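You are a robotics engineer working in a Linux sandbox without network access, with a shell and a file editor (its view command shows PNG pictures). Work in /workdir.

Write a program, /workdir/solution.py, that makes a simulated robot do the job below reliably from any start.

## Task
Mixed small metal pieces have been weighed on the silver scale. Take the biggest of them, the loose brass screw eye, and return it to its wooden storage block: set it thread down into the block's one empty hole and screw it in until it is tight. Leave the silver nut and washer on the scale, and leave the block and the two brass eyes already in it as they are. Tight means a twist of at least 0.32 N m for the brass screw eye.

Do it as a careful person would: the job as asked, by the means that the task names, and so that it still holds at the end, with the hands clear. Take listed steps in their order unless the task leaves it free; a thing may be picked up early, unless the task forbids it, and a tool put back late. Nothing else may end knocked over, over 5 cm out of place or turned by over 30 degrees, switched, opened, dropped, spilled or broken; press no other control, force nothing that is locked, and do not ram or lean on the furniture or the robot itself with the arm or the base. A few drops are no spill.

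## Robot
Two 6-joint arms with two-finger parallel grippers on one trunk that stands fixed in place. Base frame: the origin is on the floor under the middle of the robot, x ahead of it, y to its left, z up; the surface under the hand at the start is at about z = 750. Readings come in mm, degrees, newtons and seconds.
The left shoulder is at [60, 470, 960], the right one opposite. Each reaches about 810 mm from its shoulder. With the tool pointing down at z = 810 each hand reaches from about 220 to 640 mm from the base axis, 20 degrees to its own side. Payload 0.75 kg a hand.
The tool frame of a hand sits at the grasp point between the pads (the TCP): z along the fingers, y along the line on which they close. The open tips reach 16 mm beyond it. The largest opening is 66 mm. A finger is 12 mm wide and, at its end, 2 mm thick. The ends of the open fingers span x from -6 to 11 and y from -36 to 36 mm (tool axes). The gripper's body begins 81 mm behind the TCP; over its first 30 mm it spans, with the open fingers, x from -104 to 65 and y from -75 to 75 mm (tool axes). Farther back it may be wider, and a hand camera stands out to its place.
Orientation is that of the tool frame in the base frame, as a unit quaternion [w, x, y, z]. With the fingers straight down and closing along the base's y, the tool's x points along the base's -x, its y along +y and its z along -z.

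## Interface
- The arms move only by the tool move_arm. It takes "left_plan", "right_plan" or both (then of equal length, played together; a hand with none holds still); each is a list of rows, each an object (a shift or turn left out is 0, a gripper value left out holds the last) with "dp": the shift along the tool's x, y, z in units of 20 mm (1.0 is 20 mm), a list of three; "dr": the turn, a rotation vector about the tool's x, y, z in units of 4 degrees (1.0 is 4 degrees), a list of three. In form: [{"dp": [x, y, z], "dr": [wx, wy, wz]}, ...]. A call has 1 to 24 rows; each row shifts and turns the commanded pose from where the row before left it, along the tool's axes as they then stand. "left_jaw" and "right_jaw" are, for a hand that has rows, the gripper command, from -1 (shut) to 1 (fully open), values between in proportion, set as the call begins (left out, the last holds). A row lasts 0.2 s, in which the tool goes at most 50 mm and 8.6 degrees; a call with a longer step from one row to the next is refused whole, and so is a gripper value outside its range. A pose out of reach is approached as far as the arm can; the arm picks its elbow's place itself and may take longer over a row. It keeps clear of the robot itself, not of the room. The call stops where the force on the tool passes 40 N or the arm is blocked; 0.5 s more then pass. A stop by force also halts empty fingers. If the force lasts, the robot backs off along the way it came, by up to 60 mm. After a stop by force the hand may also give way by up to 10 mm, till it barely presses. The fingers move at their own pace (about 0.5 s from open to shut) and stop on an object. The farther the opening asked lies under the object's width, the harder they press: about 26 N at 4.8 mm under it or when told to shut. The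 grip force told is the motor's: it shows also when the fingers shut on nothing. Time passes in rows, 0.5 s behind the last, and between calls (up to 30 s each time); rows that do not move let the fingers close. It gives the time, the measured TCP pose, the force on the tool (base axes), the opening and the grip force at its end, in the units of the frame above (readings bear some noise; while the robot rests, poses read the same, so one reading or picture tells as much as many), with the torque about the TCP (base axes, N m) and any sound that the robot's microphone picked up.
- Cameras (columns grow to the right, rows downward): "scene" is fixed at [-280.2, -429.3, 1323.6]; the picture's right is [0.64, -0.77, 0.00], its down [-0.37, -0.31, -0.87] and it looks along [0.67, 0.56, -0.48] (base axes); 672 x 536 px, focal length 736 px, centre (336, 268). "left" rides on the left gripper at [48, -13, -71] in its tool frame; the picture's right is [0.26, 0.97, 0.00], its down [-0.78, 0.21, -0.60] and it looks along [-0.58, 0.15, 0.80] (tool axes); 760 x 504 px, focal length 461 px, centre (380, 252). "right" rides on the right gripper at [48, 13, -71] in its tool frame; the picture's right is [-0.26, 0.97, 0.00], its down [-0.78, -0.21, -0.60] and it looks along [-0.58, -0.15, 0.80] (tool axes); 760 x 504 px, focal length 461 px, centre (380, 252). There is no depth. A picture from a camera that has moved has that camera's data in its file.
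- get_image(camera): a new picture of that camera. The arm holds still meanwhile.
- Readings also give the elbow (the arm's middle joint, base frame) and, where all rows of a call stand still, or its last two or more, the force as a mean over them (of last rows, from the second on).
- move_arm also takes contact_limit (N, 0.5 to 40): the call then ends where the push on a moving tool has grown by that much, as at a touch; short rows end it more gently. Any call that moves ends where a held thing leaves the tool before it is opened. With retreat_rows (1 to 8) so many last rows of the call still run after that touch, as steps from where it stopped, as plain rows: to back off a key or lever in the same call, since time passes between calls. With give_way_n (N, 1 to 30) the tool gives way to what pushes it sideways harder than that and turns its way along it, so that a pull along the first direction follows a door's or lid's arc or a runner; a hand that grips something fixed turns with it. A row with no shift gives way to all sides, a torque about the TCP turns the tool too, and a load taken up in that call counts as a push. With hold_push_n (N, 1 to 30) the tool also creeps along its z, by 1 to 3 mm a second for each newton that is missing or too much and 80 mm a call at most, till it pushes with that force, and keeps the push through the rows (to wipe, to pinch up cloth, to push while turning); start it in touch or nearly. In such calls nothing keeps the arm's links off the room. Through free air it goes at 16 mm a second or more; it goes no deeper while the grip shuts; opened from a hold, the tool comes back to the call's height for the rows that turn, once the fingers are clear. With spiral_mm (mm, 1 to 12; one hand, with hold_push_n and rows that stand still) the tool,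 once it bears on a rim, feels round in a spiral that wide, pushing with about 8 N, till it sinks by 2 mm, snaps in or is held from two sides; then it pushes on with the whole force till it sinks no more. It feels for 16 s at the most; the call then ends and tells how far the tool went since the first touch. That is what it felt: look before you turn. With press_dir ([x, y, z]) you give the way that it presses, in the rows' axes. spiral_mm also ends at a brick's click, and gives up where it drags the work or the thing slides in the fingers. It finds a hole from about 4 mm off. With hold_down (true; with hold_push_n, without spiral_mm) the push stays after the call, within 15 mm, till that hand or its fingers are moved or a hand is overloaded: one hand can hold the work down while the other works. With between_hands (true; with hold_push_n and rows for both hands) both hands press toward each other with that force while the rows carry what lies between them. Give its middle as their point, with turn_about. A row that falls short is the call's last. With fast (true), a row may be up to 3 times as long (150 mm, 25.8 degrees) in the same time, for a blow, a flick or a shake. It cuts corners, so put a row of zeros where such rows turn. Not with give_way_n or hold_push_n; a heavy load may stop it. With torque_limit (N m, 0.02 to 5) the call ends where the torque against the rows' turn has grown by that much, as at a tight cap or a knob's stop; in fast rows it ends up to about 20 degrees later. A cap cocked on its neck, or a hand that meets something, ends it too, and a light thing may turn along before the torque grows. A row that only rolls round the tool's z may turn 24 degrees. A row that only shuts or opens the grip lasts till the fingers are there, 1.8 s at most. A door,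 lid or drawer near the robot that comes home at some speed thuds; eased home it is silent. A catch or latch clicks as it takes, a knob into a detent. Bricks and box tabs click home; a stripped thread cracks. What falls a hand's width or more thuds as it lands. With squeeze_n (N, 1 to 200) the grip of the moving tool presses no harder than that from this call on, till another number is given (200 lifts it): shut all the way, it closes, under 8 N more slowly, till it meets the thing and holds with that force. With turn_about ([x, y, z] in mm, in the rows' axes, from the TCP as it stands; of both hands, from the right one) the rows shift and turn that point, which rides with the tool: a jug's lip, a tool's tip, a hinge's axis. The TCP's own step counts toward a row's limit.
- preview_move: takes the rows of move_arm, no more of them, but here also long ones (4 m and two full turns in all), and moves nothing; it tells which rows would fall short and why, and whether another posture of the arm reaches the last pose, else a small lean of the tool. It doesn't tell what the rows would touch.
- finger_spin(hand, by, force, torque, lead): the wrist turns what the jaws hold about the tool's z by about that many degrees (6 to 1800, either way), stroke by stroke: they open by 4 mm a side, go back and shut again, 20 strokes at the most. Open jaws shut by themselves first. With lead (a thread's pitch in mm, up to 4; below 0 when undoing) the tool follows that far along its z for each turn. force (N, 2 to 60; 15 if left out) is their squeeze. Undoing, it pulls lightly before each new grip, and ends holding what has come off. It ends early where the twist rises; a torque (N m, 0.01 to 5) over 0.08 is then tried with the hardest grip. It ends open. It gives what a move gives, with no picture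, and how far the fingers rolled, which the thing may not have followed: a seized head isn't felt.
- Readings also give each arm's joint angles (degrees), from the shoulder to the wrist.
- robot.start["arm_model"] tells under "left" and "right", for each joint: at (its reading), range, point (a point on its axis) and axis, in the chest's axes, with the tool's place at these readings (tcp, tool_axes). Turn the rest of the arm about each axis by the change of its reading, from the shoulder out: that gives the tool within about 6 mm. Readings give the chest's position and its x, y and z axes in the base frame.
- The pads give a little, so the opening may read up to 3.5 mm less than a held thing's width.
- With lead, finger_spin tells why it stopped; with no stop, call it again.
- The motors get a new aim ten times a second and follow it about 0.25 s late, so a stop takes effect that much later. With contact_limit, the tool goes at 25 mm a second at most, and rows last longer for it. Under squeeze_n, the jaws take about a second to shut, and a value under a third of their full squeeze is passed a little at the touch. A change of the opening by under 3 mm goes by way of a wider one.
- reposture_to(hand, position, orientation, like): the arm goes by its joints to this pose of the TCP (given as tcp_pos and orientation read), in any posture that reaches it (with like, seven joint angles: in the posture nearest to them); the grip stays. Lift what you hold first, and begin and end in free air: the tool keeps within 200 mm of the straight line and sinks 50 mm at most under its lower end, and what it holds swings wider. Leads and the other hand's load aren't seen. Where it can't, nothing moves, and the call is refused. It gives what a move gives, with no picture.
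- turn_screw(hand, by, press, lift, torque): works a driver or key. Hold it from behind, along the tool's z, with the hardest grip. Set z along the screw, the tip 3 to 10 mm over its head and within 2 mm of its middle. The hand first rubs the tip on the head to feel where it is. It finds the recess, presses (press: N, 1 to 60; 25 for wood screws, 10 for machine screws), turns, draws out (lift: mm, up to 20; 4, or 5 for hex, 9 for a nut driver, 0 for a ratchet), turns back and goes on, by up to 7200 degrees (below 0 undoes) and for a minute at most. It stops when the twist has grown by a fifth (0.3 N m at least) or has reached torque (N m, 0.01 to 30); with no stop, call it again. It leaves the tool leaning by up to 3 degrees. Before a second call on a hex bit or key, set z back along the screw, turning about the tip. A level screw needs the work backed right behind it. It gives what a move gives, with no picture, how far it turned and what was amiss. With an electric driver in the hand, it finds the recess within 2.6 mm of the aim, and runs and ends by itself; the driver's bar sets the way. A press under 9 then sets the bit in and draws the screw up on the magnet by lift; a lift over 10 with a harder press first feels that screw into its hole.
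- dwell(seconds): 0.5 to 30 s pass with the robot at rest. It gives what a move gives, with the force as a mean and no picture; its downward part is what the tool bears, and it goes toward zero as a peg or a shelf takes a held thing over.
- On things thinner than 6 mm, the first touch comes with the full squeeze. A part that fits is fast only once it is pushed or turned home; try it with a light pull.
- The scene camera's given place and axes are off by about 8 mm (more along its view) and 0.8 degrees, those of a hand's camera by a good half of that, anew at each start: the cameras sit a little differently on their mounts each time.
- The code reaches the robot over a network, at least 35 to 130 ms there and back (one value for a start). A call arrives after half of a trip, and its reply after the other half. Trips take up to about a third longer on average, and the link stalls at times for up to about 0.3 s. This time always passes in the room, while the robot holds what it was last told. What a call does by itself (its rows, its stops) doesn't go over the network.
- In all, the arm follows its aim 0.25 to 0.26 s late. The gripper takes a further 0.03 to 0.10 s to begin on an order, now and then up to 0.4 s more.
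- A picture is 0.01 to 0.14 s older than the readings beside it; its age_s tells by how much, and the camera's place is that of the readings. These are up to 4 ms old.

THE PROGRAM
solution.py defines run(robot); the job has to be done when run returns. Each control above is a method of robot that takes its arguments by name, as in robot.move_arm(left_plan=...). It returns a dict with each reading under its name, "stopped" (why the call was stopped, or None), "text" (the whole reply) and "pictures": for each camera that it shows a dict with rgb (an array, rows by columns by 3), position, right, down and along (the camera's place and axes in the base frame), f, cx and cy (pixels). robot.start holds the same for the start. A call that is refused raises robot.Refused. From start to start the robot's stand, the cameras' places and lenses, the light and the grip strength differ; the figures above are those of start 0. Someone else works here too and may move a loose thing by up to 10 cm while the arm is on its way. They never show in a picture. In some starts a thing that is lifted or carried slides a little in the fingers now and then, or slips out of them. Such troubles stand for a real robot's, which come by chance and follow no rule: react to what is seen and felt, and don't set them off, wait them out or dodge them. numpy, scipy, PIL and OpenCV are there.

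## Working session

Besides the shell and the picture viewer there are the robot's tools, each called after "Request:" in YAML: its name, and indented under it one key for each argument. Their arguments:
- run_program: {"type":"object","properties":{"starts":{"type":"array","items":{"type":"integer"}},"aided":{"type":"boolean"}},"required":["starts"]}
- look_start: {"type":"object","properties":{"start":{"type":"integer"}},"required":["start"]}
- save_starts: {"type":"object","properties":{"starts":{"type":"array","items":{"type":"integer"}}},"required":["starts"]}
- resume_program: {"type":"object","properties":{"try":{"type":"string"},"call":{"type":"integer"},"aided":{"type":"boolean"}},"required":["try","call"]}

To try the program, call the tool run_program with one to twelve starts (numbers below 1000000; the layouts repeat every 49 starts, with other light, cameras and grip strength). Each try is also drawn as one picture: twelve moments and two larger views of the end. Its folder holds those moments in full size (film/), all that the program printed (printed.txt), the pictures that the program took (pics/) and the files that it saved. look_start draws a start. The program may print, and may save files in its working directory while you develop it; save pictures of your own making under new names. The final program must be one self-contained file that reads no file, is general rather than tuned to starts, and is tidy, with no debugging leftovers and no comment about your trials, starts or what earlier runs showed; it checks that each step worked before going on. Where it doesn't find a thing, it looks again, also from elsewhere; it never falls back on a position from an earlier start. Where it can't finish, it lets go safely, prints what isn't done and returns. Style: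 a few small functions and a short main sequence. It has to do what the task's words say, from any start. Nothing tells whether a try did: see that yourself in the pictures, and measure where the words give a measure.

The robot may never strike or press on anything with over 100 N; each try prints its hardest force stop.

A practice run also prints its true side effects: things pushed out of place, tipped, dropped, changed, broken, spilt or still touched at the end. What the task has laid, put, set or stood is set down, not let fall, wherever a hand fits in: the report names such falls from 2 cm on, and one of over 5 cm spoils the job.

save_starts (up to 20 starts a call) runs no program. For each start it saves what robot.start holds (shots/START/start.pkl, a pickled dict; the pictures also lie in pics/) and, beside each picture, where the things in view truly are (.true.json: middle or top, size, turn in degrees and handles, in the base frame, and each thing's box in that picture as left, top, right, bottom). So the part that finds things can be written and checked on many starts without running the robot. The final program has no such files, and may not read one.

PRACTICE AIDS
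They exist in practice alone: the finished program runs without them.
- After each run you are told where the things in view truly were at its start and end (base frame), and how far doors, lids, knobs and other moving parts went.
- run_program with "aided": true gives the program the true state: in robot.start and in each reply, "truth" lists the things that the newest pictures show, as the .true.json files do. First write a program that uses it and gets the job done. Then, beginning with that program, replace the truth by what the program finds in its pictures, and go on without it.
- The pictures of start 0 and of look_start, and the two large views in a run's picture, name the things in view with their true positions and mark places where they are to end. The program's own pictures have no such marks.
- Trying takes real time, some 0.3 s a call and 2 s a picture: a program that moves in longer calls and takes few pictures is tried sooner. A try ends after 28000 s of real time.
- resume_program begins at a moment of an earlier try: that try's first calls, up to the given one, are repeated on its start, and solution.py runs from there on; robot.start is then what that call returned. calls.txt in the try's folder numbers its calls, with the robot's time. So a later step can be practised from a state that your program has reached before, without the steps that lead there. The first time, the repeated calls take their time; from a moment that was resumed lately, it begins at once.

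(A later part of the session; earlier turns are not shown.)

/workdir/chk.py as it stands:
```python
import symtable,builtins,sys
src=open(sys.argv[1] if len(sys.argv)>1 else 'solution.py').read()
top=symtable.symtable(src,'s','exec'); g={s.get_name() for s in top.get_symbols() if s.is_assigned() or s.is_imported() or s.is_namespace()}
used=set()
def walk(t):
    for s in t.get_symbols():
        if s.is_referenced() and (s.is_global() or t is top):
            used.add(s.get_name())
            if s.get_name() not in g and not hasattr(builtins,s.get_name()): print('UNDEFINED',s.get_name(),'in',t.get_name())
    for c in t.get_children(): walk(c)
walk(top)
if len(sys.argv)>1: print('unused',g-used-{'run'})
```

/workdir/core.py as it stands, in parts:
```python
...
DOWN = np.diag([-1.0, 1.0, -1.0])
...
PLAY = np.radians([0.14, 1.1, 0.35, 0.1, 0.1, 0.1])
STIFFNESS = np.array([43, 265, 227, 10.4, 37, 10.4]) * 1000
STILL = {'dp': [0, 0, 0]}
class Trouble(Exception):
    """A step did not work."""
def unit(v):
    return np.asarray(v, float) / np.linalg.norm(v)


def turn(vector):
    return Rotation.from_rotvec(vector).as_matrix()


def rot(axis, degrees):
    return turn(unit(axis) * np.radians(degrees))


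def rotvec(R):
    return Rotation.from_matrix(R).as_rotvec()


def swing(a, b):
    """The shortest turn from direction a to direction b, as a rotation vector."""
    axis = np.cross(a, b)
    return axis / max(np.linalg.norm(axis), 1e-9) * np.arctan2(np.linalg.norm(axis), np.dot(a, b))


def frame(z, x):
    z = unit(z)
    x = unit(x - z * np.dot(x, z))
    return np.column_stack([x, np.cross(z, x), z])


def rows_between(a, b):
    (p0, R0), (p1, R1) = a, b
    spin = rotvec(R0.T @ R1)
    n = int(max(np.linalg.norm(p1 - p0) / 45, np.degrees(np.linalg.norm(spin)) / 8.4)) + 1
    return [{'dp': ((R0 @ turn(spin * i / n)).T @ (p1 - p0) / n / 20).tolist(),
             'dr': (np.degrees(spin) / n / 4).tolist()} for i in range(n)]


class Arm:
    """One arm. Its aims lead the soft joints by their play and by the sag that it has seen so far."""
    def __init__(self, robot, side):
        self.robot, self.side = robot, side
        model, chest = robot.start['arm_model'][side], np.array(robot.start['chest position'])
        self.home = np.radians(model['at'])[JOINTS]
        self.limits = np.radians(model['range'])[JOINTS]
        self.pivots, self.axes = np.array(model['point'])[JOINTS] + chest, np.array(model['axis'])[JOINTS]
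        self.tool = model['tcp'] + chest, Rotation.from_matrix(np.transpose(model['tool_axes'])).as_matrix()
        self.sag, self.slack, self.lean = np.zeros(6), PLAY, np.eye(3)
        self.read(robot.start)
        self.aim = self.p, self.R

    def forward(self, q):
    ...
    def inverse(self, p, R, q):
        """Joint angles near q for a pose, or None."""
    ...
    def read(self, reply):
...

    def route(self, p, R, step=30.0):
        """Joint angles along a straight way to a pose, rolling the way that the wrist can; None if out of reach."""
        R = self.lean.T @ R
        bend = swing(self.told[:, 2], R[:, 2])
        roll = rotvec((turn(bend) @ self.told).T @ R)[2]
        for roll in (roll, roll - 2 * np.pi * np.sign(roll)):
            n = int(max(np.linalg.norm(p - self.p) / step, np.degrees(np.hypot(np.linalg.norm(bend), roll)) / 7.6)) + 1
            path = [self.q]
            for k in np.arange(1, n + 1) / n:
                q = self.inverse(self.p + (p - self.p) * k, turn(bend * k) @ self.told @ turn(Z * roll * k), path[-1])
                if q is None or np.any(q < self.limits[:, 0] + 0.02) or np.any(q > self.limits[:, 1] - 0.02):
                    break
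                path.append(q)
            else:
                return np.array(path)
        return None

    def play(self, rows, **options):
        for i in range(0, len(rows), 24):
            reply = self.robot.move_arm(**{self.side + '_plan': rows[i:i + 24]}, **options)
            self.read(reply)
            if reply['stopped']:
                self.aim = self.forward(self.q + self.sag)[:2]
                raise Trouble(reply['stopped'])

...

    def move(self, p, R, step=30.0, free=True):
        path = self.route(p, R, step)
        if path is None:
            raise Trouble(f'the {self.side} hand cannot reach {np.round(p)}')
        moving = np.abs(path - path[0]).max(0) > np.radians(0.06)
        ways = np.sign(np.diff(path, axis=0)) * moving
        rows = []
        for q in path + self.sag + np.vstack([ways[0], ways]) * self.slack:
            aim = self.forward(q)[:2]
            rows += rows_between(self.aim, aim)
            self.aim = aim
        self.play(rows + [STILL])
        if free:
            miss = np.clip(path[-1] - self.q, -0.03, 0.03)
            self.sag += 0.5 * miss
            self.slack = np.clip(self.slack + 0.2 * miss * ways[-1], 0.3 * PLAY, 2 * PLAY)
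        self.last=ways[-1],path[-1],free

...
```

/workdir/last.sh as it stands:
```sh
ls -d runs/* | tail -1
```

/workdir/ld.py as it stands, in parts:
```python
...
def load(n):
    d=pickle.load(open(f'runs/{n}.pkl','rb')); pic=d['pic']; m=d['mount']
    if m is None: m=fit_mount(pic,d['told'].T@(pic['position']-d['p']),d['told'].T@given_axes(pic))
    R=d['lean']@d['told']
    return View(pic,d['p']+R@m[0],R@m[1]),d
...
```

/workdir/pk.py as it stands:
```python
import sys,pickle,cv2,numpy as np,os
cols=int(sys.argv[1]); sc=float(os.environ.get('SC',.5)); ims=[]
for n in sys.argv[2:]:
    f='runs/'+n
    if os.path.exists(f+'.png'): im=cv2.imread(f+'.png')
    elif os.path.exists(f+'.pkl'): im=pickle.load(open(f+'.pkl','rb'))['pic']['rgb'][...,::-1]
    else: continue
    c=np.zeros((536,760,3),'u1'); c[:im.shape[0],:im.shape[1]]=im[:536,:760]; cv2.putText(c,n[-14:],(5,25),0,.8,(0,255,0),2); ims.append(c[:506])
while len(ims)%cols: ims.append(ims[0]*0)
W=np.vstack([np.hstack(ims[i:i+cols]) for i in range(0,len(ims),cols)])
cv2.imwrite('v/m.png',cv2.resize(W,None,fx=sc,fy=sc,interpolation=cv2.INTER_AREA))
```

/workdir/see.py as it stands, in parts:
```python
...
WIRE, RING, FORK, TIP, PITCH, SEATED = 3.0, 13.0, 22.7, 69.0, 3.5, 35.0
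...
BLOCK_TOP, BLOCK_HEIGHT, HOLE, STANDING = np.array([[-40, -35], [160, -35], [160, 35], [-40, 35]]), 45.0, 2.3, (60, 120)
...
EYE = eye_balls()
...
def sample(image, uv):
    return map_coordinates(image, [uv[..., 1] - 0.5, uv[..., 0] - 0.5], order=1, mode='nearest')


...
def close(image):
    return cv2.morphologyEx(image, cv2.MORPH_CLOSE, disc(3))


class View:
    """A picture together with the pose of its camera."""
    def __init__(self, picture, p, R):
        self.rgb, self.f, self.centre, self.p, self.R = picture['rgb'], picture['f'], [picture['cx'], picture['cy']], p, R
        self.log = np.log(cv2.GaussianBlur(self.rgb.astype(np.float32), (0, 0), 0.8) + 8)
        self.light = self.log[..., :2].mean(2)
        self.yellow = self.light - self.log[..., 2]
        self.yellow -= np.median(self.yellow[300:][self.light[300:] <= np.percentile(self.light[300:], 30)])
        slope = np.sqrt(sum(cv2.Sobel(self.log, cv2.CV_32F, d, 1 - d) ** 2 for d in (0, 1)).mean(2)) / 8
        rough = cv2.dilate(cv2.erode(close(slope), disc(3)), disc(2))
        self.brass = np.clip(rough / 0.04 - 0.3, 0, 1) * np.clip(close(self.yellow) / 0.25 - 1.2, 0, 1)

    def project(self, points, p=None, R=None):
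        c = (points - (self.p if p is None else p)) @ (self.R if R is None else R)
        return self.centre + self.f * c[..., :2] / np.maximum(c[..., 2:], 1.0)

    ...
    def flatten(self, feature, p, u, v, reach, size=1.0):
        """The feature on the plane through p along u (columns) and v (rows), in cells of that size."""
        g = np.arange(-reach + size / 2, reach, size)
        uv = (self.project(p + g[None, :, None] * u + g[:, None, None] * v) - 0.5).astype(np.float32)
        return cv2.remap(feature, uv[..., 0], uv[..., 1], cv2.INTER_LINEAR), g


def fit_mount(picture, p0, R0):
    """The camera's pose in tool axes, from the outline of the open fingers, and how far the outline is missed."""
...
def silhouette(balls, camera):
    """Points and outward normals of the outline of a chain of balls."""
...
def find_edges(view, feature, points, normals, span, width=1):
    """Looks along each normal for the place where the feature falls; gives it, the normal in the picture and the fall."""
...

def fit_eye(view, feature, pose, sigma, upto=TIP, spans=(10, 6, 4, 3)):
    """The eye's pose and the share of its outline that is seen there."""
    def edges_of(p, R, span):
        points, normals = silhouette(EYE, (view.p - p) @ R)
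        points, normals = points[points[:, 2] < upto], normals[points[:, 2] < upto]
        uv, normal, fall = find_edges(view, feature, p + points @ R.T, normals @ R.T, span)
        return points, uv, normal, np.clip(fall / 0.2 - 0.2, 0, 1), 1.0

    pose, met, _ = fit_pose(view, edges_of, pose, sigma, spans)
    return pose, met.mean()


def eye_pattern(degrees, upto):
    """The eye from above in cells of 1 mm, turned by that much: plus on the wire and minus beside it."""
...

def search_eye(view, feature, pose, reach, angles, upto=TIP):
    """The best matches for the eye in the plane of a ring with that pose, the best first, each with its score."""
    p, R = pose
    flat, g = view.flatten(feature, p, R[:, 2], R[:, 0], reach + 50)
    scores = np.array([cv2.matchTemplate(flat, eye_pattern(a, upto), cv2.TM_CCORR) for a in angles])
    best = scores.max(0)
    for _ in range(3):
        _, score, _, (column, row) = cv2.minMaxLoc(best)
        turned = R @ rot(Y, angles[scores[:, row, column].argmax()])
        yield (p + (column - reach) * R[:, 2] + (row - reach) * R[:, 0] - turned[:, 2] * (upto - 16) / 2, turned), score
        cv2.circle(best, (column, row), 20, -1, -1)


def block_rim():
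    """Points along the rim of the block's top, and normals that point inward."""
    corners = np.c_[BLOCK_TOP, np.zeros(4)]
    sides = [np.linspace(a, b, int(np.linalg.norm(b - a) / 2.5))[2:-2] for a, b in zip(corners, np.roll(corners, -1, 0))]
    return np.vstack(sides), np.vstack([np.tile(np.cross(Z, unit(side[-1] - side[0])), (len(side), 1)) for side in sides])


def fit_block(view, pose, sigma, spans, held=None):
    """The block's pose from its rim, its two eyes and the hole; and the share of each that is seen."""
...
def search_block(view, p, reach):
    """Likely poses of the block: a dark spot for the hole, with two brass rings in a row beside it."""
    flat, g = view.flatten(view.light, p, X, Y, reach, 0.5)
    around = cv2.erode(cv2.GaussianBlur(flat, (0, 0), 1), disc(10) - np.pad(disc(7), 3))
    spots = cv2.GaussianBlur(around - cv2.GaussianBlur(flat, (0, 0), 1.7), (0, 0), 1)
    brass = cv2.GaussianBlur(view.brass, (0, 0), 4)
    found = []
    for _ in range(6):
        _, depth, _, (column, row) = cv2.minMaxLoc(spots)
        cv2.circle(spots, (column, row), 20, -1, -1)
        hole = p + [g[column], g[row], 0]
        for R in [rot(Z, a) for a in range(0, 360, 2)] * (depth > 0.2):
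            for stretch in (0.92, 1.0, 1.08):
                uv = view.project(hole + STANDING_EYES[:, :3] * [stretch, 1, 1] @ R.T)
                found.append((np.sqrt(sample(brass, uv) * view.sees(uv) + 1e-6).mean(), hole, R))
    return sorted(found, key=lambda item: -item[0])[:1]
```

```bash
cd /workdir; cp core.py old/core_v1.py; cp see.py old/see_v1.py; python3 - <<'E'
s=open('core.py').read()
a=s.index("    def route(self"); b=s.index("    def play(self")
s=s[:a]+'''    def route(self, q, p, R, step=30.0):
        """Joint angles along a straight way from q to a pose, rolling the way that the wrist can; None if out of reach."""
        (p0, R0, _), R = self.forward(q), self.lean.T @ R
        bend = swing(R0[:, 2], R[:, 2])
        roll = rotvec((turn(bend) @ R0).T @ R)[2]
        for roll in (roll, roll - 2 * np.pi * np.sign(roll)):
            n = int(max(np.linalg.norm(p - p0) / step, np.degrees(np.hypot(np.linalg.norm(bend), roll)) / 7.6)) + 1
            path = [q]
            for k in np.arange(1, n + 1) / n:
                near = self.inverse(p0 + (p - p0) * k, turn(bend * k) @ R0 @ turn(Z * roll * k), path[-1])
                if near is None or np.any(near < self.limits[:, 0] + 0.02) or np.any(near > self.limits[:, 1] - 0.02):
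                    break
                path.append(near)
            else:
                return path[1:]
        return None

'''+s[b:]
a=s.index("    def move(self")
s=s[:a]+'''    def move(self, *poses, step=30.0, touching=False, press=0.0):
        """Moves through the poses. In touch it goes on from the last goal, and may press down with that force."""
        path = [self.goal if touching else self.q]
        for p, R in poses:
            way = self.route(path[-1], p, R, step)
            if way is None:
                raise Trouble(f'the {self.side} hand cannot reach {np.round(p)}')
            path += way
        path, self.goal = np.array(path), path[-1]
        ways = np.sign(np.diff(path, axis=0)) * (np.ptp(path, axis=0) > np.radians(0.06))
        loads = np.linspace(self.press, press, len(path))[:, None] * self.forward(self.goal)[2][2] / STIFFNESS
        rows, self.press = [], press
        for q in path + self.sag + np.vstack([ways[0], ways]) * self.slack - loads:
            aim = self.forward(q)[:2]
            rows += rows_between(self.aim, aim)
            self.aim = aim
        self.play(rows + [STILL])
        if not touching:
            miss = np.clip(self.goal - self.q, -0.03, 0.03)
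            self.sag += 0.5 * miss
            self.slack = np.clip(self.slack + 0.2 * miss * ways[-1], 0.3 * PLAY, 2 * PLAY)

    def go(self, p, R, within=1.0, step=30.0):
        for _ in range(4):
            self.move((p, R), step=step)
            if max(np.linalg.norm(self.p - p), 100 * np.linalg.norm(rotvec(self.R @ R.T))) < within:
                break

    def rise(self, z):
        if self.p[2] < z - 5:
            self.move((np.r_[self.p[:2], z], self.R))
'''
s=s.replace("self.aim = self.p, self.R\n","self.aim, self.goal, self.press = (self.p, self.R), self.q, 0.0\n")
s=s.replace("self.aim = self.forward(self.q + self.sag)[:2]\n","self.aim, self.goal, self.press = self.forward(self.q + self.sag)[:2], self.q, 0.0\n")
open('core.py','w').write(s)

s=open('see.py').read()
s=s.replace("np.clip(close(self.yellow) / 0.25 - 1.2, 0, 1)","np.clip(close(self.yellow) / 0.25 - 1, 0, 1)")
s=s.replace("def fit_eye(view, feature, pose,","def fit_eye(view, pose,")
s=s.replace("find_edges(view, feature, p + points @ R.T, normals @ R.T, span)\n        return","find_edges(view, view.yellow + 0.4 * view.brass, p + points @ R.T, normals @ R.T, span)\n        return")
a=s.index("def search_eye("); b=s.index("def block_rim(")
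s=s[:a]+'''def search_eye(view, pose, reach, angles=range(0, 360, 8), upto=TIP):
    """Looks for the eye in the plane of a ring with that pose. Gives the best pose and the share of its outline seen."""
    p, R = pose
    flat, _ = view.flatten(view.brass, p, R[:, 2], R[:, 0], reach + 50)
    scores = np.array([cv2.matchTemplate(flat, eye_pattern(a, upto), cv2.TM_CCORR) for a in angles])
    best, fits = scores.max(0), []
    for _ in range(3):
        column, row = cv2.minMaxLoc(best)[3]
        cv2.circle(best, (column, row), 20, -1, -1)
        turned = R @ rot(Y, angles[scores[:, row, column].argmax()])
        guess = p + (column - reach) * R[:, 2] + (row - reach) * R[:, 0] - turned[:, 2] * (upto - 16) / 2, turned
        fits.append(fit_eye(view, guess, (8, 8, 8, 5, 8, 5), upto))
        if fits[-1][1] > 0.8:
            break
    return max(fits, key=lambda fit: fit[1])


def search_held_eye(view, p, R):
    """Looks for the eye between the pads of a hand with that pose, where it may have slid and swung."""
    places = p + np.array([(x, y, z) for x in (-1, 0, 1) for y in (-1, 0, 1) for z in range(-6, 18)]) @ R.T
    found = []
    for angle in range(-30, 41, 2):
        turned = R @ rot(Y, angle)
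        points, normals = silhouette(EYE, (view.p - p) @ turned)
        inside, outside = (sample(view.brass, view.project(places[:, None] + (points + k * normals) @ turned.T)) for k in (-1, 1))
        scores = np.average(inside - outside, 1, 1 + (points[:, 2] > FORK + 8))
        found.append((scores.max(), places[scores.argmax()], turned))
    score, *pose = max(found, key=lambda item: item[0])
    return fit_eye(view, pose, (0.5, 0.7, 1, 1.5, 3, 1), spans=(4, 3))[0], score


'''+s[b:]
a=s.index("    return sorted(found")
s=s[:a]+"    score, *pose = max(found, key=lambda item: item[0])\n    return pose, score\n"
s=s.replace("    found = []\n    for _ in range(6):","    found = [(0, p, np.eye(3))]\n    for _ in range(6):")
s=s.replace('"""Likely poses of the block: a dark spot for the hole, with two brass rings in a row beside it."""','"""Looks for a dark spot with two brass rings in a row beside it. Gives the block\'s rough pose and a score."""')
open('see.py','w').write(s)
E
cat > job.py <<'E'


# ---------------------------------------------------------------- doing

TABLE, FINGERTIP, NECK = 750.0, 17.0, 35.0
TRAVEL = TABLE + 185
GLANCE = DOWN @ rot(Y, 24)


class Hand(Arm):
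    """An arm with its camera, whose mount is taken from the picture that shows the open fingers best."""

    def __init__(self, robot, side):
        super().__init__(robot, side)
        self.outward, self.mount = (Y if side == 'left' else -Y), (None, None, np.inf)
        self.calibrate(robot.start['pictures'][side])

    def calibrate(self, picture):
        axes = Rotation.from_matrix(np.column_stack([picture[k] for k in ('right', 'down', 'along')])).as_matrix()
        mount = fit_mount(picture, (picture['position'] - self.p) @ self.told, self.told.T @ axes)
        self.mount = min(self.mount, mount, key=lambda item: item[2])

    def look(self):
        picture = self.robot.get_image(camera=self.side)['pictures'][self.side]
        if self.width > 65 and self.mount[2] > 0.35:
            self.calibrate(picture)
        return View(picture, self.p + self.R @ self.mount[0], self.R @ self.mount[1])

    def look_at(self, point, R, distance):
        """Looks at a point through the part of the picture that the fingers leave free."""
        self.go(point - R @ (self.mount[0] + self.mount[1] @ unit([0, -0.27, 1]) * distance), R, 6)
        return self.look()

    def holds(self):
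        return 2.5 < self.width < 9

    def park(self):
        self.rise(TRAVEL)
        self.move((330 * X + 290 * self.outward + (TRAVEL + 40) * Z, DOWN))


def scan(hand):
    """Views of the hand's side of the table, each with the point that it is aimed at."""
    hand.rise(TRAVEL)
    for x, y, distance in ((330, 150, 360), (330, 20, 300), (330, 290, 300), (250, 150, 260), (420, 150, 260)):
        point = x * X + y * hand.outward + TABLE * Z
        yield hand.look_at(point, GLANCE, distance), point


def find_eye(hand):
    """The pose of the loose eye if it lies on this hand's side."""
    for view, point in scan(hand):
        for height in (12, BLOCK_HEIGHT):
            eye, share = search_eye(view, (point + height * Z, frame(X, Y)), 200)
            if share > 0.65:
                return eye
    return None


def neck_grip(eye):
    """The hand's pose with its fingertips on the ground on both sides of the lying eye's neck."""
    p, R = eye
    G = frame(-Z, -R[:, 2])
    return p + NECK * R[:, 2] - 2.5 * G[:, 0] + (FINGERTIP - WIRE) * Z, G


def pick(hand, eye):
    """Takes the lying eye by its neck, closing in look by look."""
    for up, back, reach in ((90, 55, 110), (45, 45, 40), (20, 27, 15)):
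        p, G = neck_grip(eye)
        hand.go(p + up * Z + back * G[:, 0], G, 3)
        eye, share = search_eye(hand.look(), (eye[0], frame(eye[1][:, 2] * [1, 1, 0], eye[1][:, 0] * [1, 1, 0])), reach)
        if share < 0.62:
            raise Trouble('the loose eye is not where it was seen')
    p, G = neck_grip(eye)
    hand.jaws(20)
    hand.go(p + 7 * Z, G)
    hand.move((p - 3 * Z, G), step=4, touching=True)
    hand.move((hand.p + 0.8 * Z, G), touching=True)
    hand.jaws(0)
    hand.move((hand.p + 40 * Z, G), step=12)
    if not hand.holds():
        raise Trouble('the fingers missed the eye')


def hand_over(giver, taker):
    """The giver shows the ring, sloping up toward the taker, who pinches it flat from behind."""
    along, across = unit(giver.outward - Z), unit(giver.outward + Z)
    eye = 330 * X + 120 * giver.outward + (TABLE + 95) * Z, frame(along, X)
    G = frame(-across, -along)
    giver.rise(eye[0][2] + 20)
    giver.go(eye[0] + NECK * along - 2.5 * G[:, 0] + (FINGERTIP - WIRE) * across, G, 3)
    taker.move((eye[0] - 110 * along + 30 * across, frame(along, across)))
    for back, up in ((45, 15), (25, 0)):
        along, across = eye[1][:, 2], eye[1][:, 1] * np.sign(eye[1][2, 1])
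        taker.go(eye[0] - back * along + up * across, frame(along, across), 2)
        eye, share = search_eye(taker.look(), eye, 25, range(-16, 17, 4), upto=28)
        if share < 0.7:
            raise Trouble('the ring is not seen in the other hand')
    p, R = eye
    G = frame(R[:, 2], -R[:, 0] * np.sign(R[0, 0]))
    taker.move((p - 45 * G[:, 2], taker.R), (p - 45 * G[:, 2], G))
    taker.go(p - 22 * G[:, 2], G, 2)
    taker.jaws(30)
    taker.go(p, G, step=10)
    taker.jaws(0)
    if not taker.holds():
        raise Trouble('the ring was missed at the hand-over')
    giver.jaws(33)
    giver.move((giver.p + giver.R @ [20, 0, -40], giver.R), step=15)
    giver.jaws(66)
    giver.park()


def find_block(hand, hint=None):
    """The block's pose from a close look; the hand is levelled by its top."""
    hand.rise(TRAVEL)
    hand.lean = np.eye(3)
    views = scan(hand)
    for _ in range(12):
        if hint is None:
            view, point = next(views, (None, None))
            if view is None:
                break
            guess, score = search_block(view, point + BLOCK_HEIGHT * Z, 250)
            hint = guess if score > 0.55 else None
            continue
        hand.go(hint[0] + hint[1] @ [30, 0, 0] - 20 * X + 140 * Z, DOWN, 4)
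        view = hand.look()
        guess, score = search_block(view, hint[0], 160)
        if score > 0.55:
            block, (rim, rings, hole) = fit_block(view, guess, (15, 15, 15, 5, 5, 5), (20, 12, 8, 5, 3, 3))
            if rim > 60 and rings > 120:
                hand.lean = turn(swing(block[1][:, 2], Z))
                return hand.p + hand.lean @ (block[0] - hand.p), hand.lean @ block[1]
        hint = guess if score > 0.55 and np.linalg.norm(guess[0] - hint[0]) > 20 else None
    raise Trouble('the block is not found')


def track_block(view, block, eye, tilt=0.3):
    """The block's pose near its last one, seen past the eye with that pose."""
    balls = np.c_[eye[0] + EYE[:, :3] @ eye[1].T, EYE[:, 3]]
    block, (rim, rings, hole) = fit_block(view, (block[0], frame(Z, block[1][:, 0])), (8, 8, 5, tilt, tilt, 5),
                                          (24, 12, 8, 5, 3, 3), balls)
    if rim < 25:
        raise Trouble('the block is not where it was seen')
    return block


def line_up(hand, block):
    """Holds the eye upright with its tip close beside the hole. Gives the block's pose and the eye's in tool axes."""
    hand.go(block[0] + 5 * X + (TIP + 32) * Z, DOWN, 3)
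    for _ in range(6):
        view = hand.look()
        eye, score = search_held_eye(view, hand.p, hand.R)
        if score < 0.5:
            raise Trouble('the eye is not seen between the fingers')
        block = track_block(view, block, eye)
        held = (eye[0] - hand.p) @ hand.R, hand.R.T @ eye[1]
        R = turn(swing(DOWN @ held[1][:, 2], -Z)) @ DOWN
        p = block[0] + 4 * X + (TIP + 13) * Z - R @ held[0]
        if np.linalg.norm(p - hand.p) < 4 and eye[1][2, 2] < -np.cos(np.radians(2.5)):
            return block, held
        hand.go(p, R, 1.5, step=10)
    raise Trouble('the tip does not settle over the hole')


def start_thread(hand, block, push=3.0):
    """Sets the tip on the hole, gives a quarter turn and tries it with a light pull. Gives the block's pose."""
    block, held = line_up(hand, block)
    R, tip = hand.R, held[0] + TIP * held[1][:, 2]
    hole, sight = block[0], R @ unit(tip - hand.mount[0])
    hand.go(hole - R @ tip - 6 * sight, R, 0.6, step=4)
    hand.move((hole - R @ tip + push * sight, R), step=2, touching=True)
    turns = [rot(-Z, angle) @ R for angle in range(0, 91, 15)]
    hand.move(*[(hole - R @ tip - (push + PITCH * k / 24) * Z, R) for k, R in enumerate(turns)], touching=True)
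    R, places = turns[-1], []
    for shift in (0 * Z, 6 * Z + 6 * R[:, 1]):
        hand.move((hole - R @ tip + shift, R), step=3, touching=True)
        block = track_block(hand.look(), block, (hand.p + hand.R @ held[0], hand.R @ held[1]), 1.0)
        places.append((block[0] - hand.p) @ hand.R)
    if np.linalg.norm(places[1] - places[0]) > 3.5:
        raise Trouble('the thread did not take')
    hand.move((hole - R @ tip - Z, R), step=3, touching=True)
    return hole, block[1]
E
cat > dbg.py <<'E'


import pickle, time
np.set_printoptions(linewidth=220, suppress=True, precision=2)
_print=print; _out=open('dbg.txt','w'); N=[0]; TR=[None]
def print(*a): _print('|',*a,file=_out,flush=True)
def say(*a): _print(*a,file=_out,flush=True)
def short(r):
    return [(t['name'][:5],[int(c) for c in t['centre']],t.get('yaw'),t.get('tilt')) for t in r.get('truth') or [] if 'block' in t['name'] or ('brass' in t['name'] and not (t['centre'][2]==804 and t['tilt']==0 and False))]
class Spy:
    def __init__(s,robot): s.r=robot; s.start=robot.start; s.Refused=robot.Refused
    def get_image(s,**k):
        r=s.r.get_image(**k); s.pic=r['pictures'][k['camera']]; TR[0]=r.get('truth'); s.t=short(r); return r
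    def move_arm(s,**k):
        r=s.r.move_arm(**k); s.last=r
        if r['stopped']: say('STOPPED',r['stopped'],r['text'][:300])
        snd=[l for l in r['text'].split('\n') if 'ound' in l or 'heard' in l]
        if snd: say('SOUND',snd)
        return r
_look=Hand.look
def look(self):
    v=_look(self); N[0]+=1
    pickle.dump(dict(pic=self.robot.pic,p=self.p,told=self.told,lean=self.lean,width=self.width,truth=TR[0],side=self.side,mount=self.mount),open(f'v{N[0]}.pkl','wb'))
    say(f'v{N[0]}',self.side[0],self.p,'w',self.width,'m',round(self.mount[2],2),self.robot.t)
    return v
Hand.look=look
def show(x):
    if isinstance(x,(tuple,list)) and len(x)==2 and np.shape(x[1])==(3,3): return f'[{x[0]} z{x[1][:,2]} x{x[1][:,0]}]'
    if isinstance(x,(tuple,list)): return '('+', '.join(show(i) for i in x)+')'
    if isinstance(x,(float,np.floating)): return f'{x:.2f}'
    return str(x)
def spy(name):
    f=globals()[name]
    def g(*a,**k):
        r=f(*a,**k); say('   ',name,show(r)); return r
    globals()[name]=g
for n in ('search_eye','search_held_eye','search_block','fit_block'): spy(n)
_move=Arm.move
def move(self,*poses,**k):
    try: _move(self,*poses,**k)
    finally:
        p,R=poses[-1]
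        if k.get('touching') or VERB[0]: say('     ',self.side[0],'T' if k.get('touching') else 'm',k.get('press',''),np.round(p,1),'err',self.p-p,np.degrees(rotvec(self.R@R.T)).round(1),'F',self.force,'tz',self.torque[2],'w',self.width,'q6',round(np.degrees(self.q[5])))
Arm.move=move; VERB=[0]
_jaws=Arm.jaws
def jaws(self,o):
    try: _jaws(self,o)
    finally:
        if o==0: say('      shut',self.side[0],self.width,self.p,self.force)
Arm.jaws=jaws
E
cat > exp14.py <<'E'
def run(robot):
    robot=Spy(robot)
    L,A=Hand(robot,'left'),Hand(robot,'right')
    try:
        block=find_block(A)
        eye=find_eye(L); pick(L,eye); hand_over(L,A)
        block=find_block(A,block)
        for off,tilt in ((3,0),(2.3,0),(1.6,0),(1,0),(0,22),(0,16),(0,11),(0,7),(0,0)):
            say('=== TRY',off,tilt)
            block,held=line_up(A,block)
            R,tip=A.R,held[0]+TIP*held[1][:,2]
            R=rot(X,tilt)@R
            hole,sight=block[0]+off*Y,R@unit(tip-A.mount[0])
            A.go(hole-R@tip-12*sight,R,1,step=4)
            A.go(hole-R@tip-6*sight,R,.6,step=4)
            if tilt:
                v=A.look(); b=track_block(v,block,(A.p+A.R@held[0],A.R@held[1])); hole=b[0]; A.go(hole-R@tip-6*sight,R,.6,step=4)
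            A.move((hole-R@tip+3*sight,R),step=2,touching=True); A.look()
            turns=[R@rot(held[1][:,2],a) for a in range(0,91,15)]
            A.move(*[(hole-R@tip-(3+PITCH*k/24)*Z,R) for k,R in enumerate(turns)],touching=True); A.look()
            R,places=turns[-1],[]; b=block
            for shift in (0*Z,6*Z+6*R[:,1]):
                A.move((hole-R@tip+shift,R),step=3,touching=True)
                b=track_block(A.look(),b,(A.p+A.R@held[0],A.R@held[1]),1.0); places.append((b[0]-A.p)@A.R)
            took=np.linalg.norm(places[1]-places[0])<3.5
            say('RESULT',off,tilt,took,places[1]-places[0])
            if took:
                A.move((hole-R@tip,R),step=3,touching=True)
                A.move(*[(hole-R@tip+Z*k/3,turns[0]@rot(held[1][:,2],a)) for k,a in enumerate(range(90,-91,-15))],touching=True)
            A.move((A.p+25*Z,A.R),step=4); A.look()
    except Trouble as t: print(t)
E
cat core.py see.py job.py dbg.py exp14.py > solution.py; python3 chk.py; python3 -c "
import pickle;d=pickle.load(open('shots/0/start.pkl','rb'));print(d.keys(),d['pictures'].keys())"
```

```text
dict_keys(['stopped', 'text', 'time', 'left_tcp_pos', 'left_orientation', 'left_wrist_force', 'left_wrist_torque', 'left_gripper_width', 'left_grasp_force', 'left_joint angles', 'left_elbow', 'right_tcp_pos', 'right_orientation', 'right_wrist_force', 'right_wrist_torque', 'right_gripper_width', 'right_grasp_force', 'right_joint angles', 'right_elbow', 'chest position', 'chest axes', 'pictures', 'arm_model']) dict_keys(['scene', 'right', 'left'])
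```

Request:
run_program:
  starts: [5]
  aided: true

```text
start 5: the program ran to its end; ended at 18 s after 12 calls; force stops 0; side effects: none; picture: runs/023_start5/film.png
truly, at the start (base frame, mm): test block middle [310.0, -180.0, 772.0], turned -90.0 degrees; brass screw eye middle [330.0, 141.0, 771.0], turned -95.0 degrees; parts scale tare button middle [244.0, 105.0, 769.0], slid to -0.0 (shut 0.0, open 2.0); parts scale middle [330.0, 160.0, 759.0], turned -90.0 degrees; brass screw eye middle [310.0, -240.0, 804.0], turned -90.0 degrees; brass screw eye middle [310.0, -180.0, 804.0], turned -90.0 degrees; nut middle [390.0, 200.0, 772.0], turned -90.0 degrees; washer middle [290.0, 215.0, 769.0], turned -90.0 degrees; spring clamp middle [647.0, -10.0, 796.0], turned 60.0 degrees; clamp lever middle [662.0, -17.0, 796.0], turned to -0.0 degrees (shut 0.0, open 27.0); capture button middle [525.0, -620.0, 784.0], slid to -0.0 (shut 0.0, open 2.0); screw eye middle [646.0, -117.0, 793.0], turned -75.0 degrees; peg stand middle [743.0, -354.0, 792.0], turned -76.0 degrees; clamp lever middle [709.0, -132.0, 796.0], turned to -0.0 degrees (shut 0.0, open 27.0); spring clamp middle [708.0, -116.0, 796.0], turned 1.0 degrees; foam pad middle [685.0, -42.0, 770.0]
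truly, at the end (base frame, mm): test block middle [310.0, -180.0, 772.0], turned -90.0 degrees; brass screw eye middle [330.0, 141.0, 771.0], turned -95.0 degrees; parts scale middle [330.0, 160.0, 759.0], turned -90.0 degrees; parts scale tare button middle [244.0, 105.0, 769.0], slid to -0.0 (shut 0.0, open 2.0); nut middle [390.0, 200.0, 772.0], turned -90.0 degrees; washer middle [290.0, 215.0, 769.0], turned -90.0 degrees; brass screw eye middle [310.0, -180.0, 804.0], turned -90.0 degrees; brass screw eye middle [310.0, -240.0, 804.0], turned -90.0 degrees; clamp tray middle [512.0, 360.0, 766.0], turned -90.0 degrees; spring clamp middle [647.0, -10.0, 796.0], turned 60.0 degrees; clamp lever middle [662.0, -17.0, 796.0], turned to -0.0 degrees (shut 0.0, open 27.0); screw eye middle [646.0, -117.0, 793.0], turned -75.0 degrees; foam pad middle [685.0, -42.0, 770.0]; screw eye middle [725.0, -7.0, 793.0], turned -109.0 degrees; eye tray middle [512.0, 515.0, 766.0], turned -90.0 degrees; clamp lever middle [709.0, -132.0, 796.0], turned to -0.0 degrees (shut 0.0, open 27.0)
truly, parts that move: parts scale tare button slides from 0 (shut) to 2 (open) mm: -0 at the start, -0 to -0 on the way, -0 at the end; clamp lever turns from 0 (shut) to 27 (open) degrees: -0 at the start, -0 to -0 on the way, -0 at the end; capture button slides from 0 (shut) to 2 (open) mm: -0 at the start, -0 to -0 on the way, -0 at the end; clamp lever turns from 0 (shut) to 27 (open) degrees: -0 at the start, -0 to -0 on the way, -0 at the end
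```

```bash
cd /workdir; cat $(sh last.sh)/dbg.txt; SC=.5 python3 pk.py 3 023_start5/v1 023_start5/v2 023_start5/v3 023_start5/v4 023_start5/v5 023_start5/v6
```

```text
v1 r [ 369.3 -121.1 1030.2] w 66.3 m 0.16 [('test ', [310, -180, 772], -90.0, 0), ('brass', [310, -180, 804], -90.0, 0), ('brass', [330, 141, 771], -95.0, 90), ('brass', [310, -240, 804], -90.0, 0)]
    search_block ([[ 306.75 -112.25  795.  ] z[0. 0. 1.] x[-0. -1.  0.]], 0.96)
v2 r [ 285.8 -144.4  933.1] w 66.3 m 0.16 [('test ', [310, -180, 772], -90.0, 0), ('brass', [310, -180, 804], -90.0, 0), ('brass', [310, -240, 804], -90.0, 0), ('brass', [330, 141, 771], -95.0, 90)]
    search_block ([[ 306.5 -116.5  795. ] z[0. 0. 1.] x[-0.03 -1.    0.  ]], 0.96)
    fit_block ([[ 306.77 -116.28  793.79] z[ 0.01 -0.02  1.  ] x[-0.03 -1.   -0.02]], (143, 289, 24))
v3 l [ 365.2  134.5 1028. ] w 65.8 m 0.21 [('test ', [310, -180, 772], -90.0, 0), ('brass', [310, -180, 804], -90.0, 0), ('brass', [310, -240, 804], -90.0, 0), ('brass', [330, 141, 771], -95.0, 90)]
    search_eye ([[328.13 112.01 764.33] z[ 0.    1.   -0.01] x[-1.  0.  0.]], 0.93)
v4 l [327.7  94.4 867.3] w 65.8 m 0.21 [('test ', [310, -180, 772], -90.0, 0), ('brass', [330, 141, 771], -95.0, 90), ('brass', [310, -180, 804], -90.0, 0), ('brass', [310, -240, 804], -90.0, 0)]
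    search_eye ([[328.92 115.1  767.01] z[-0.    1.    0.02] x[-1.   -0.   -0.01]], 0.98)
v5 l [327.7 106.9 828.3] w 65.8 m 0.21 [('test ', [310, -180, 772], -90.0, 0), ('brass', [330, 141, 771], -95.0, 90), ('brass', [310, -180, 804], -90.0, 0), ('brass', [310, -240, 804], -90.0, 0)]
    search_eye ([[329.08 115.17 768.67] z[-0.    1.    0.01] x[-1.   -0.   -0.03]], 0.97)
v6 l [329.1 124.8 802.4] w 65.8 m 0.21 [('test ', [310, -180, 772], -90.0, 0), ('brass', [330, 141, 771], -95.0, 90), ('brass', [310, -180, 804], -90.0, 0), ('brass', [310, -240, 804], -90.0, 0)]
    search_eye ([[328.18 119.99 763.26] z[ 0.68 -0.73  0.01] x[ 0.73  0.68 -0.  ]], 0.32)
| the loose eye is not where it was seen
```

View /workdir/v/m.png

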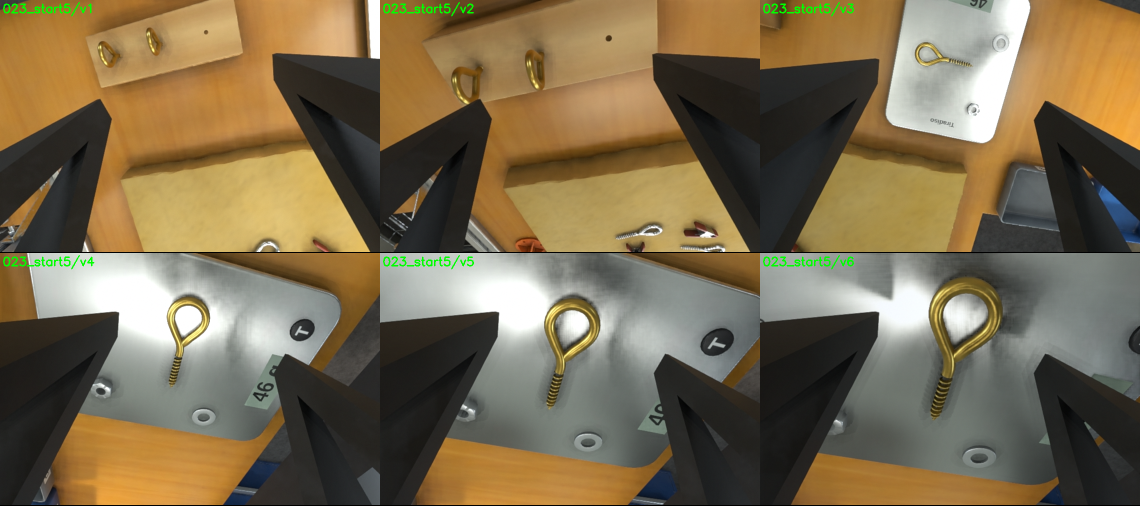

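```bash
cd /workdir; python3 - <<'E'
s=open('see.py').read()
s=s.replace("""    p, R = pose
    flat, _ = view.flatten""","""    middle, R = (upto - 16) / 2, pose[1]
    p = pose[0] + middle * R[:, 2]
    flat, _ = view.flatten""")
s=s.replace("- turned[:, 2] * (upto - 16) / 2, turned","- middle * turned[:, 2], turned")
open('see.py','w').write(s)
s=open('job.py').read()
s=s.replace("- 20 * X + 140 * Z","- 35 * X + 140 * Z")
open('job.py','w').write(s)
E
cat core.py see.py job.py dbg.py exp14.py > solution.py; python3 chk.py
```

```text
(no output)
```

Request:
run_program:
  starts: [5]
  aided: true

```text
start 5: the program ran to its end; ended at 210 s after 143 calls; force stops 0; side effects: test block was pushed out of place; block eye is still touched; picture: runs/024_start5/film.png
truly, at the start (base frame, mm): test block middle [310.0, -180.0, 772.0], turned -90.0 degrees; brass screw eye middle [330.0, 141.0, 771.0], turned -95.0 degrees; parts scale tare button middle [244.0, 105.0, 769.0], slid to -0.0 (shut 0.0, open 2.0); parts scale middle [330.0, 160.0, 759.0], turned -90.0 degrees; brass screw eye middle [310.0, -240.0, 804.0], turned -90.0 degrees; brass screw eye middle [310.0, -180.0, 804.0], turned -90.0 degrees; nut middle [390.0, 200.0, 772.0], turned -90.0 degrees; washer middle [290.0, 215.0, 769.0], turned -90.0 degrees; spring clamp middle [647.0, -10.0, 796.0], turned 60.0 degrees; clamp lever middle [662.0, -17.0, 796.0], turned to -0.0 degrees (shut 0.0, open 27.0); capture button middle [525.0, -620.0, 784.0], slid to -0.0 (shut 0.0, open 2.0); screw eye middle [646.0, -117.0, 793.0], turned -75.0 degrees; peg stand middle [743.0, -354.0, 792.0], turned -76.0 degrees; clamp lever middle [709.0, -132.0, 796.0], turned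 to -0.0 degrees (shut 0.0, open 27.0); spring clamp middle [708.0, -116.0, 796.0], turned 1.0 degrees; foam pad middle [685.0, -42.0, 770.0]
truly, at the end (base frame, mm): test block middle [318.0, -164.0, 796.0], turned -65.0 degrees; brass screw eye middle [311.0, -114.0, 868.0], turned -93.0 degrees; brass screw eye middle [327.0, -166.0, 826.0], turned -65.0 degrees; brass screw eye middle [352.0, -219.0, 816.0], turned -65.0 degrees; washer middle [290.0, 215.0, 769.0], turned -90.0 degrees; nut middle [390.0, 200.0, 772.0], turned -90.0 degrees; parts scale middle [330.0, 160.0, 759.0], turned -90.0 degrees; parts scale tare button middle [244.0, 105.0, 769.0], slid to -0.0 (shut 0.0, open 2.0); clamp tray middle [512.0, 360.0, 766.0], turned -90.0 degrees; screw eye middle [646.0, -117.0, 793.0], turned -75.0 degrees; eye tray middle [512.0, 515.0, 766.0], turned -90.0 degrees; spring clamp middle [647.0, -10.0, 796.0], turned 60.0 degrees; clamp lever middle [662.0, -17.0, 796.0], turned to -0.0 degrees (shut 0.0, open 27.0); foam pad middle [685.0, -42.0, 770.0]; spring clamp middle [708.0, -116.0, 796.0], turned 1.0 degrees; clamp lever middle [709.0, -132.0, 796.0], turned to -0.0 degrees (shut 0.0, open 27.0)
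truly, parts that move: parts scale tare button slides from 0 (shut) to 2 (open) mm: -0 at the start, -0 to -0 on the way, -0 at the end; clamp lever turns from 0 (shut) to 27 (open) degrees: -0 at the start, -0 to -0 on the way, -0 at the end; capture button slides from 0 (shut) to 2 (open) mm: -0 at the start, -0 to -0 on the way, -0 at the end; clamp lever turns from 0 (shut) to 27 (open) degrees: -0 at the start, -0 to -0 on the way, -0 at the end; clamp lever turns from 0 (shut) to 27 (open) degrees: -0 at the start, -0 to -0 on the way, -0 at the end
```

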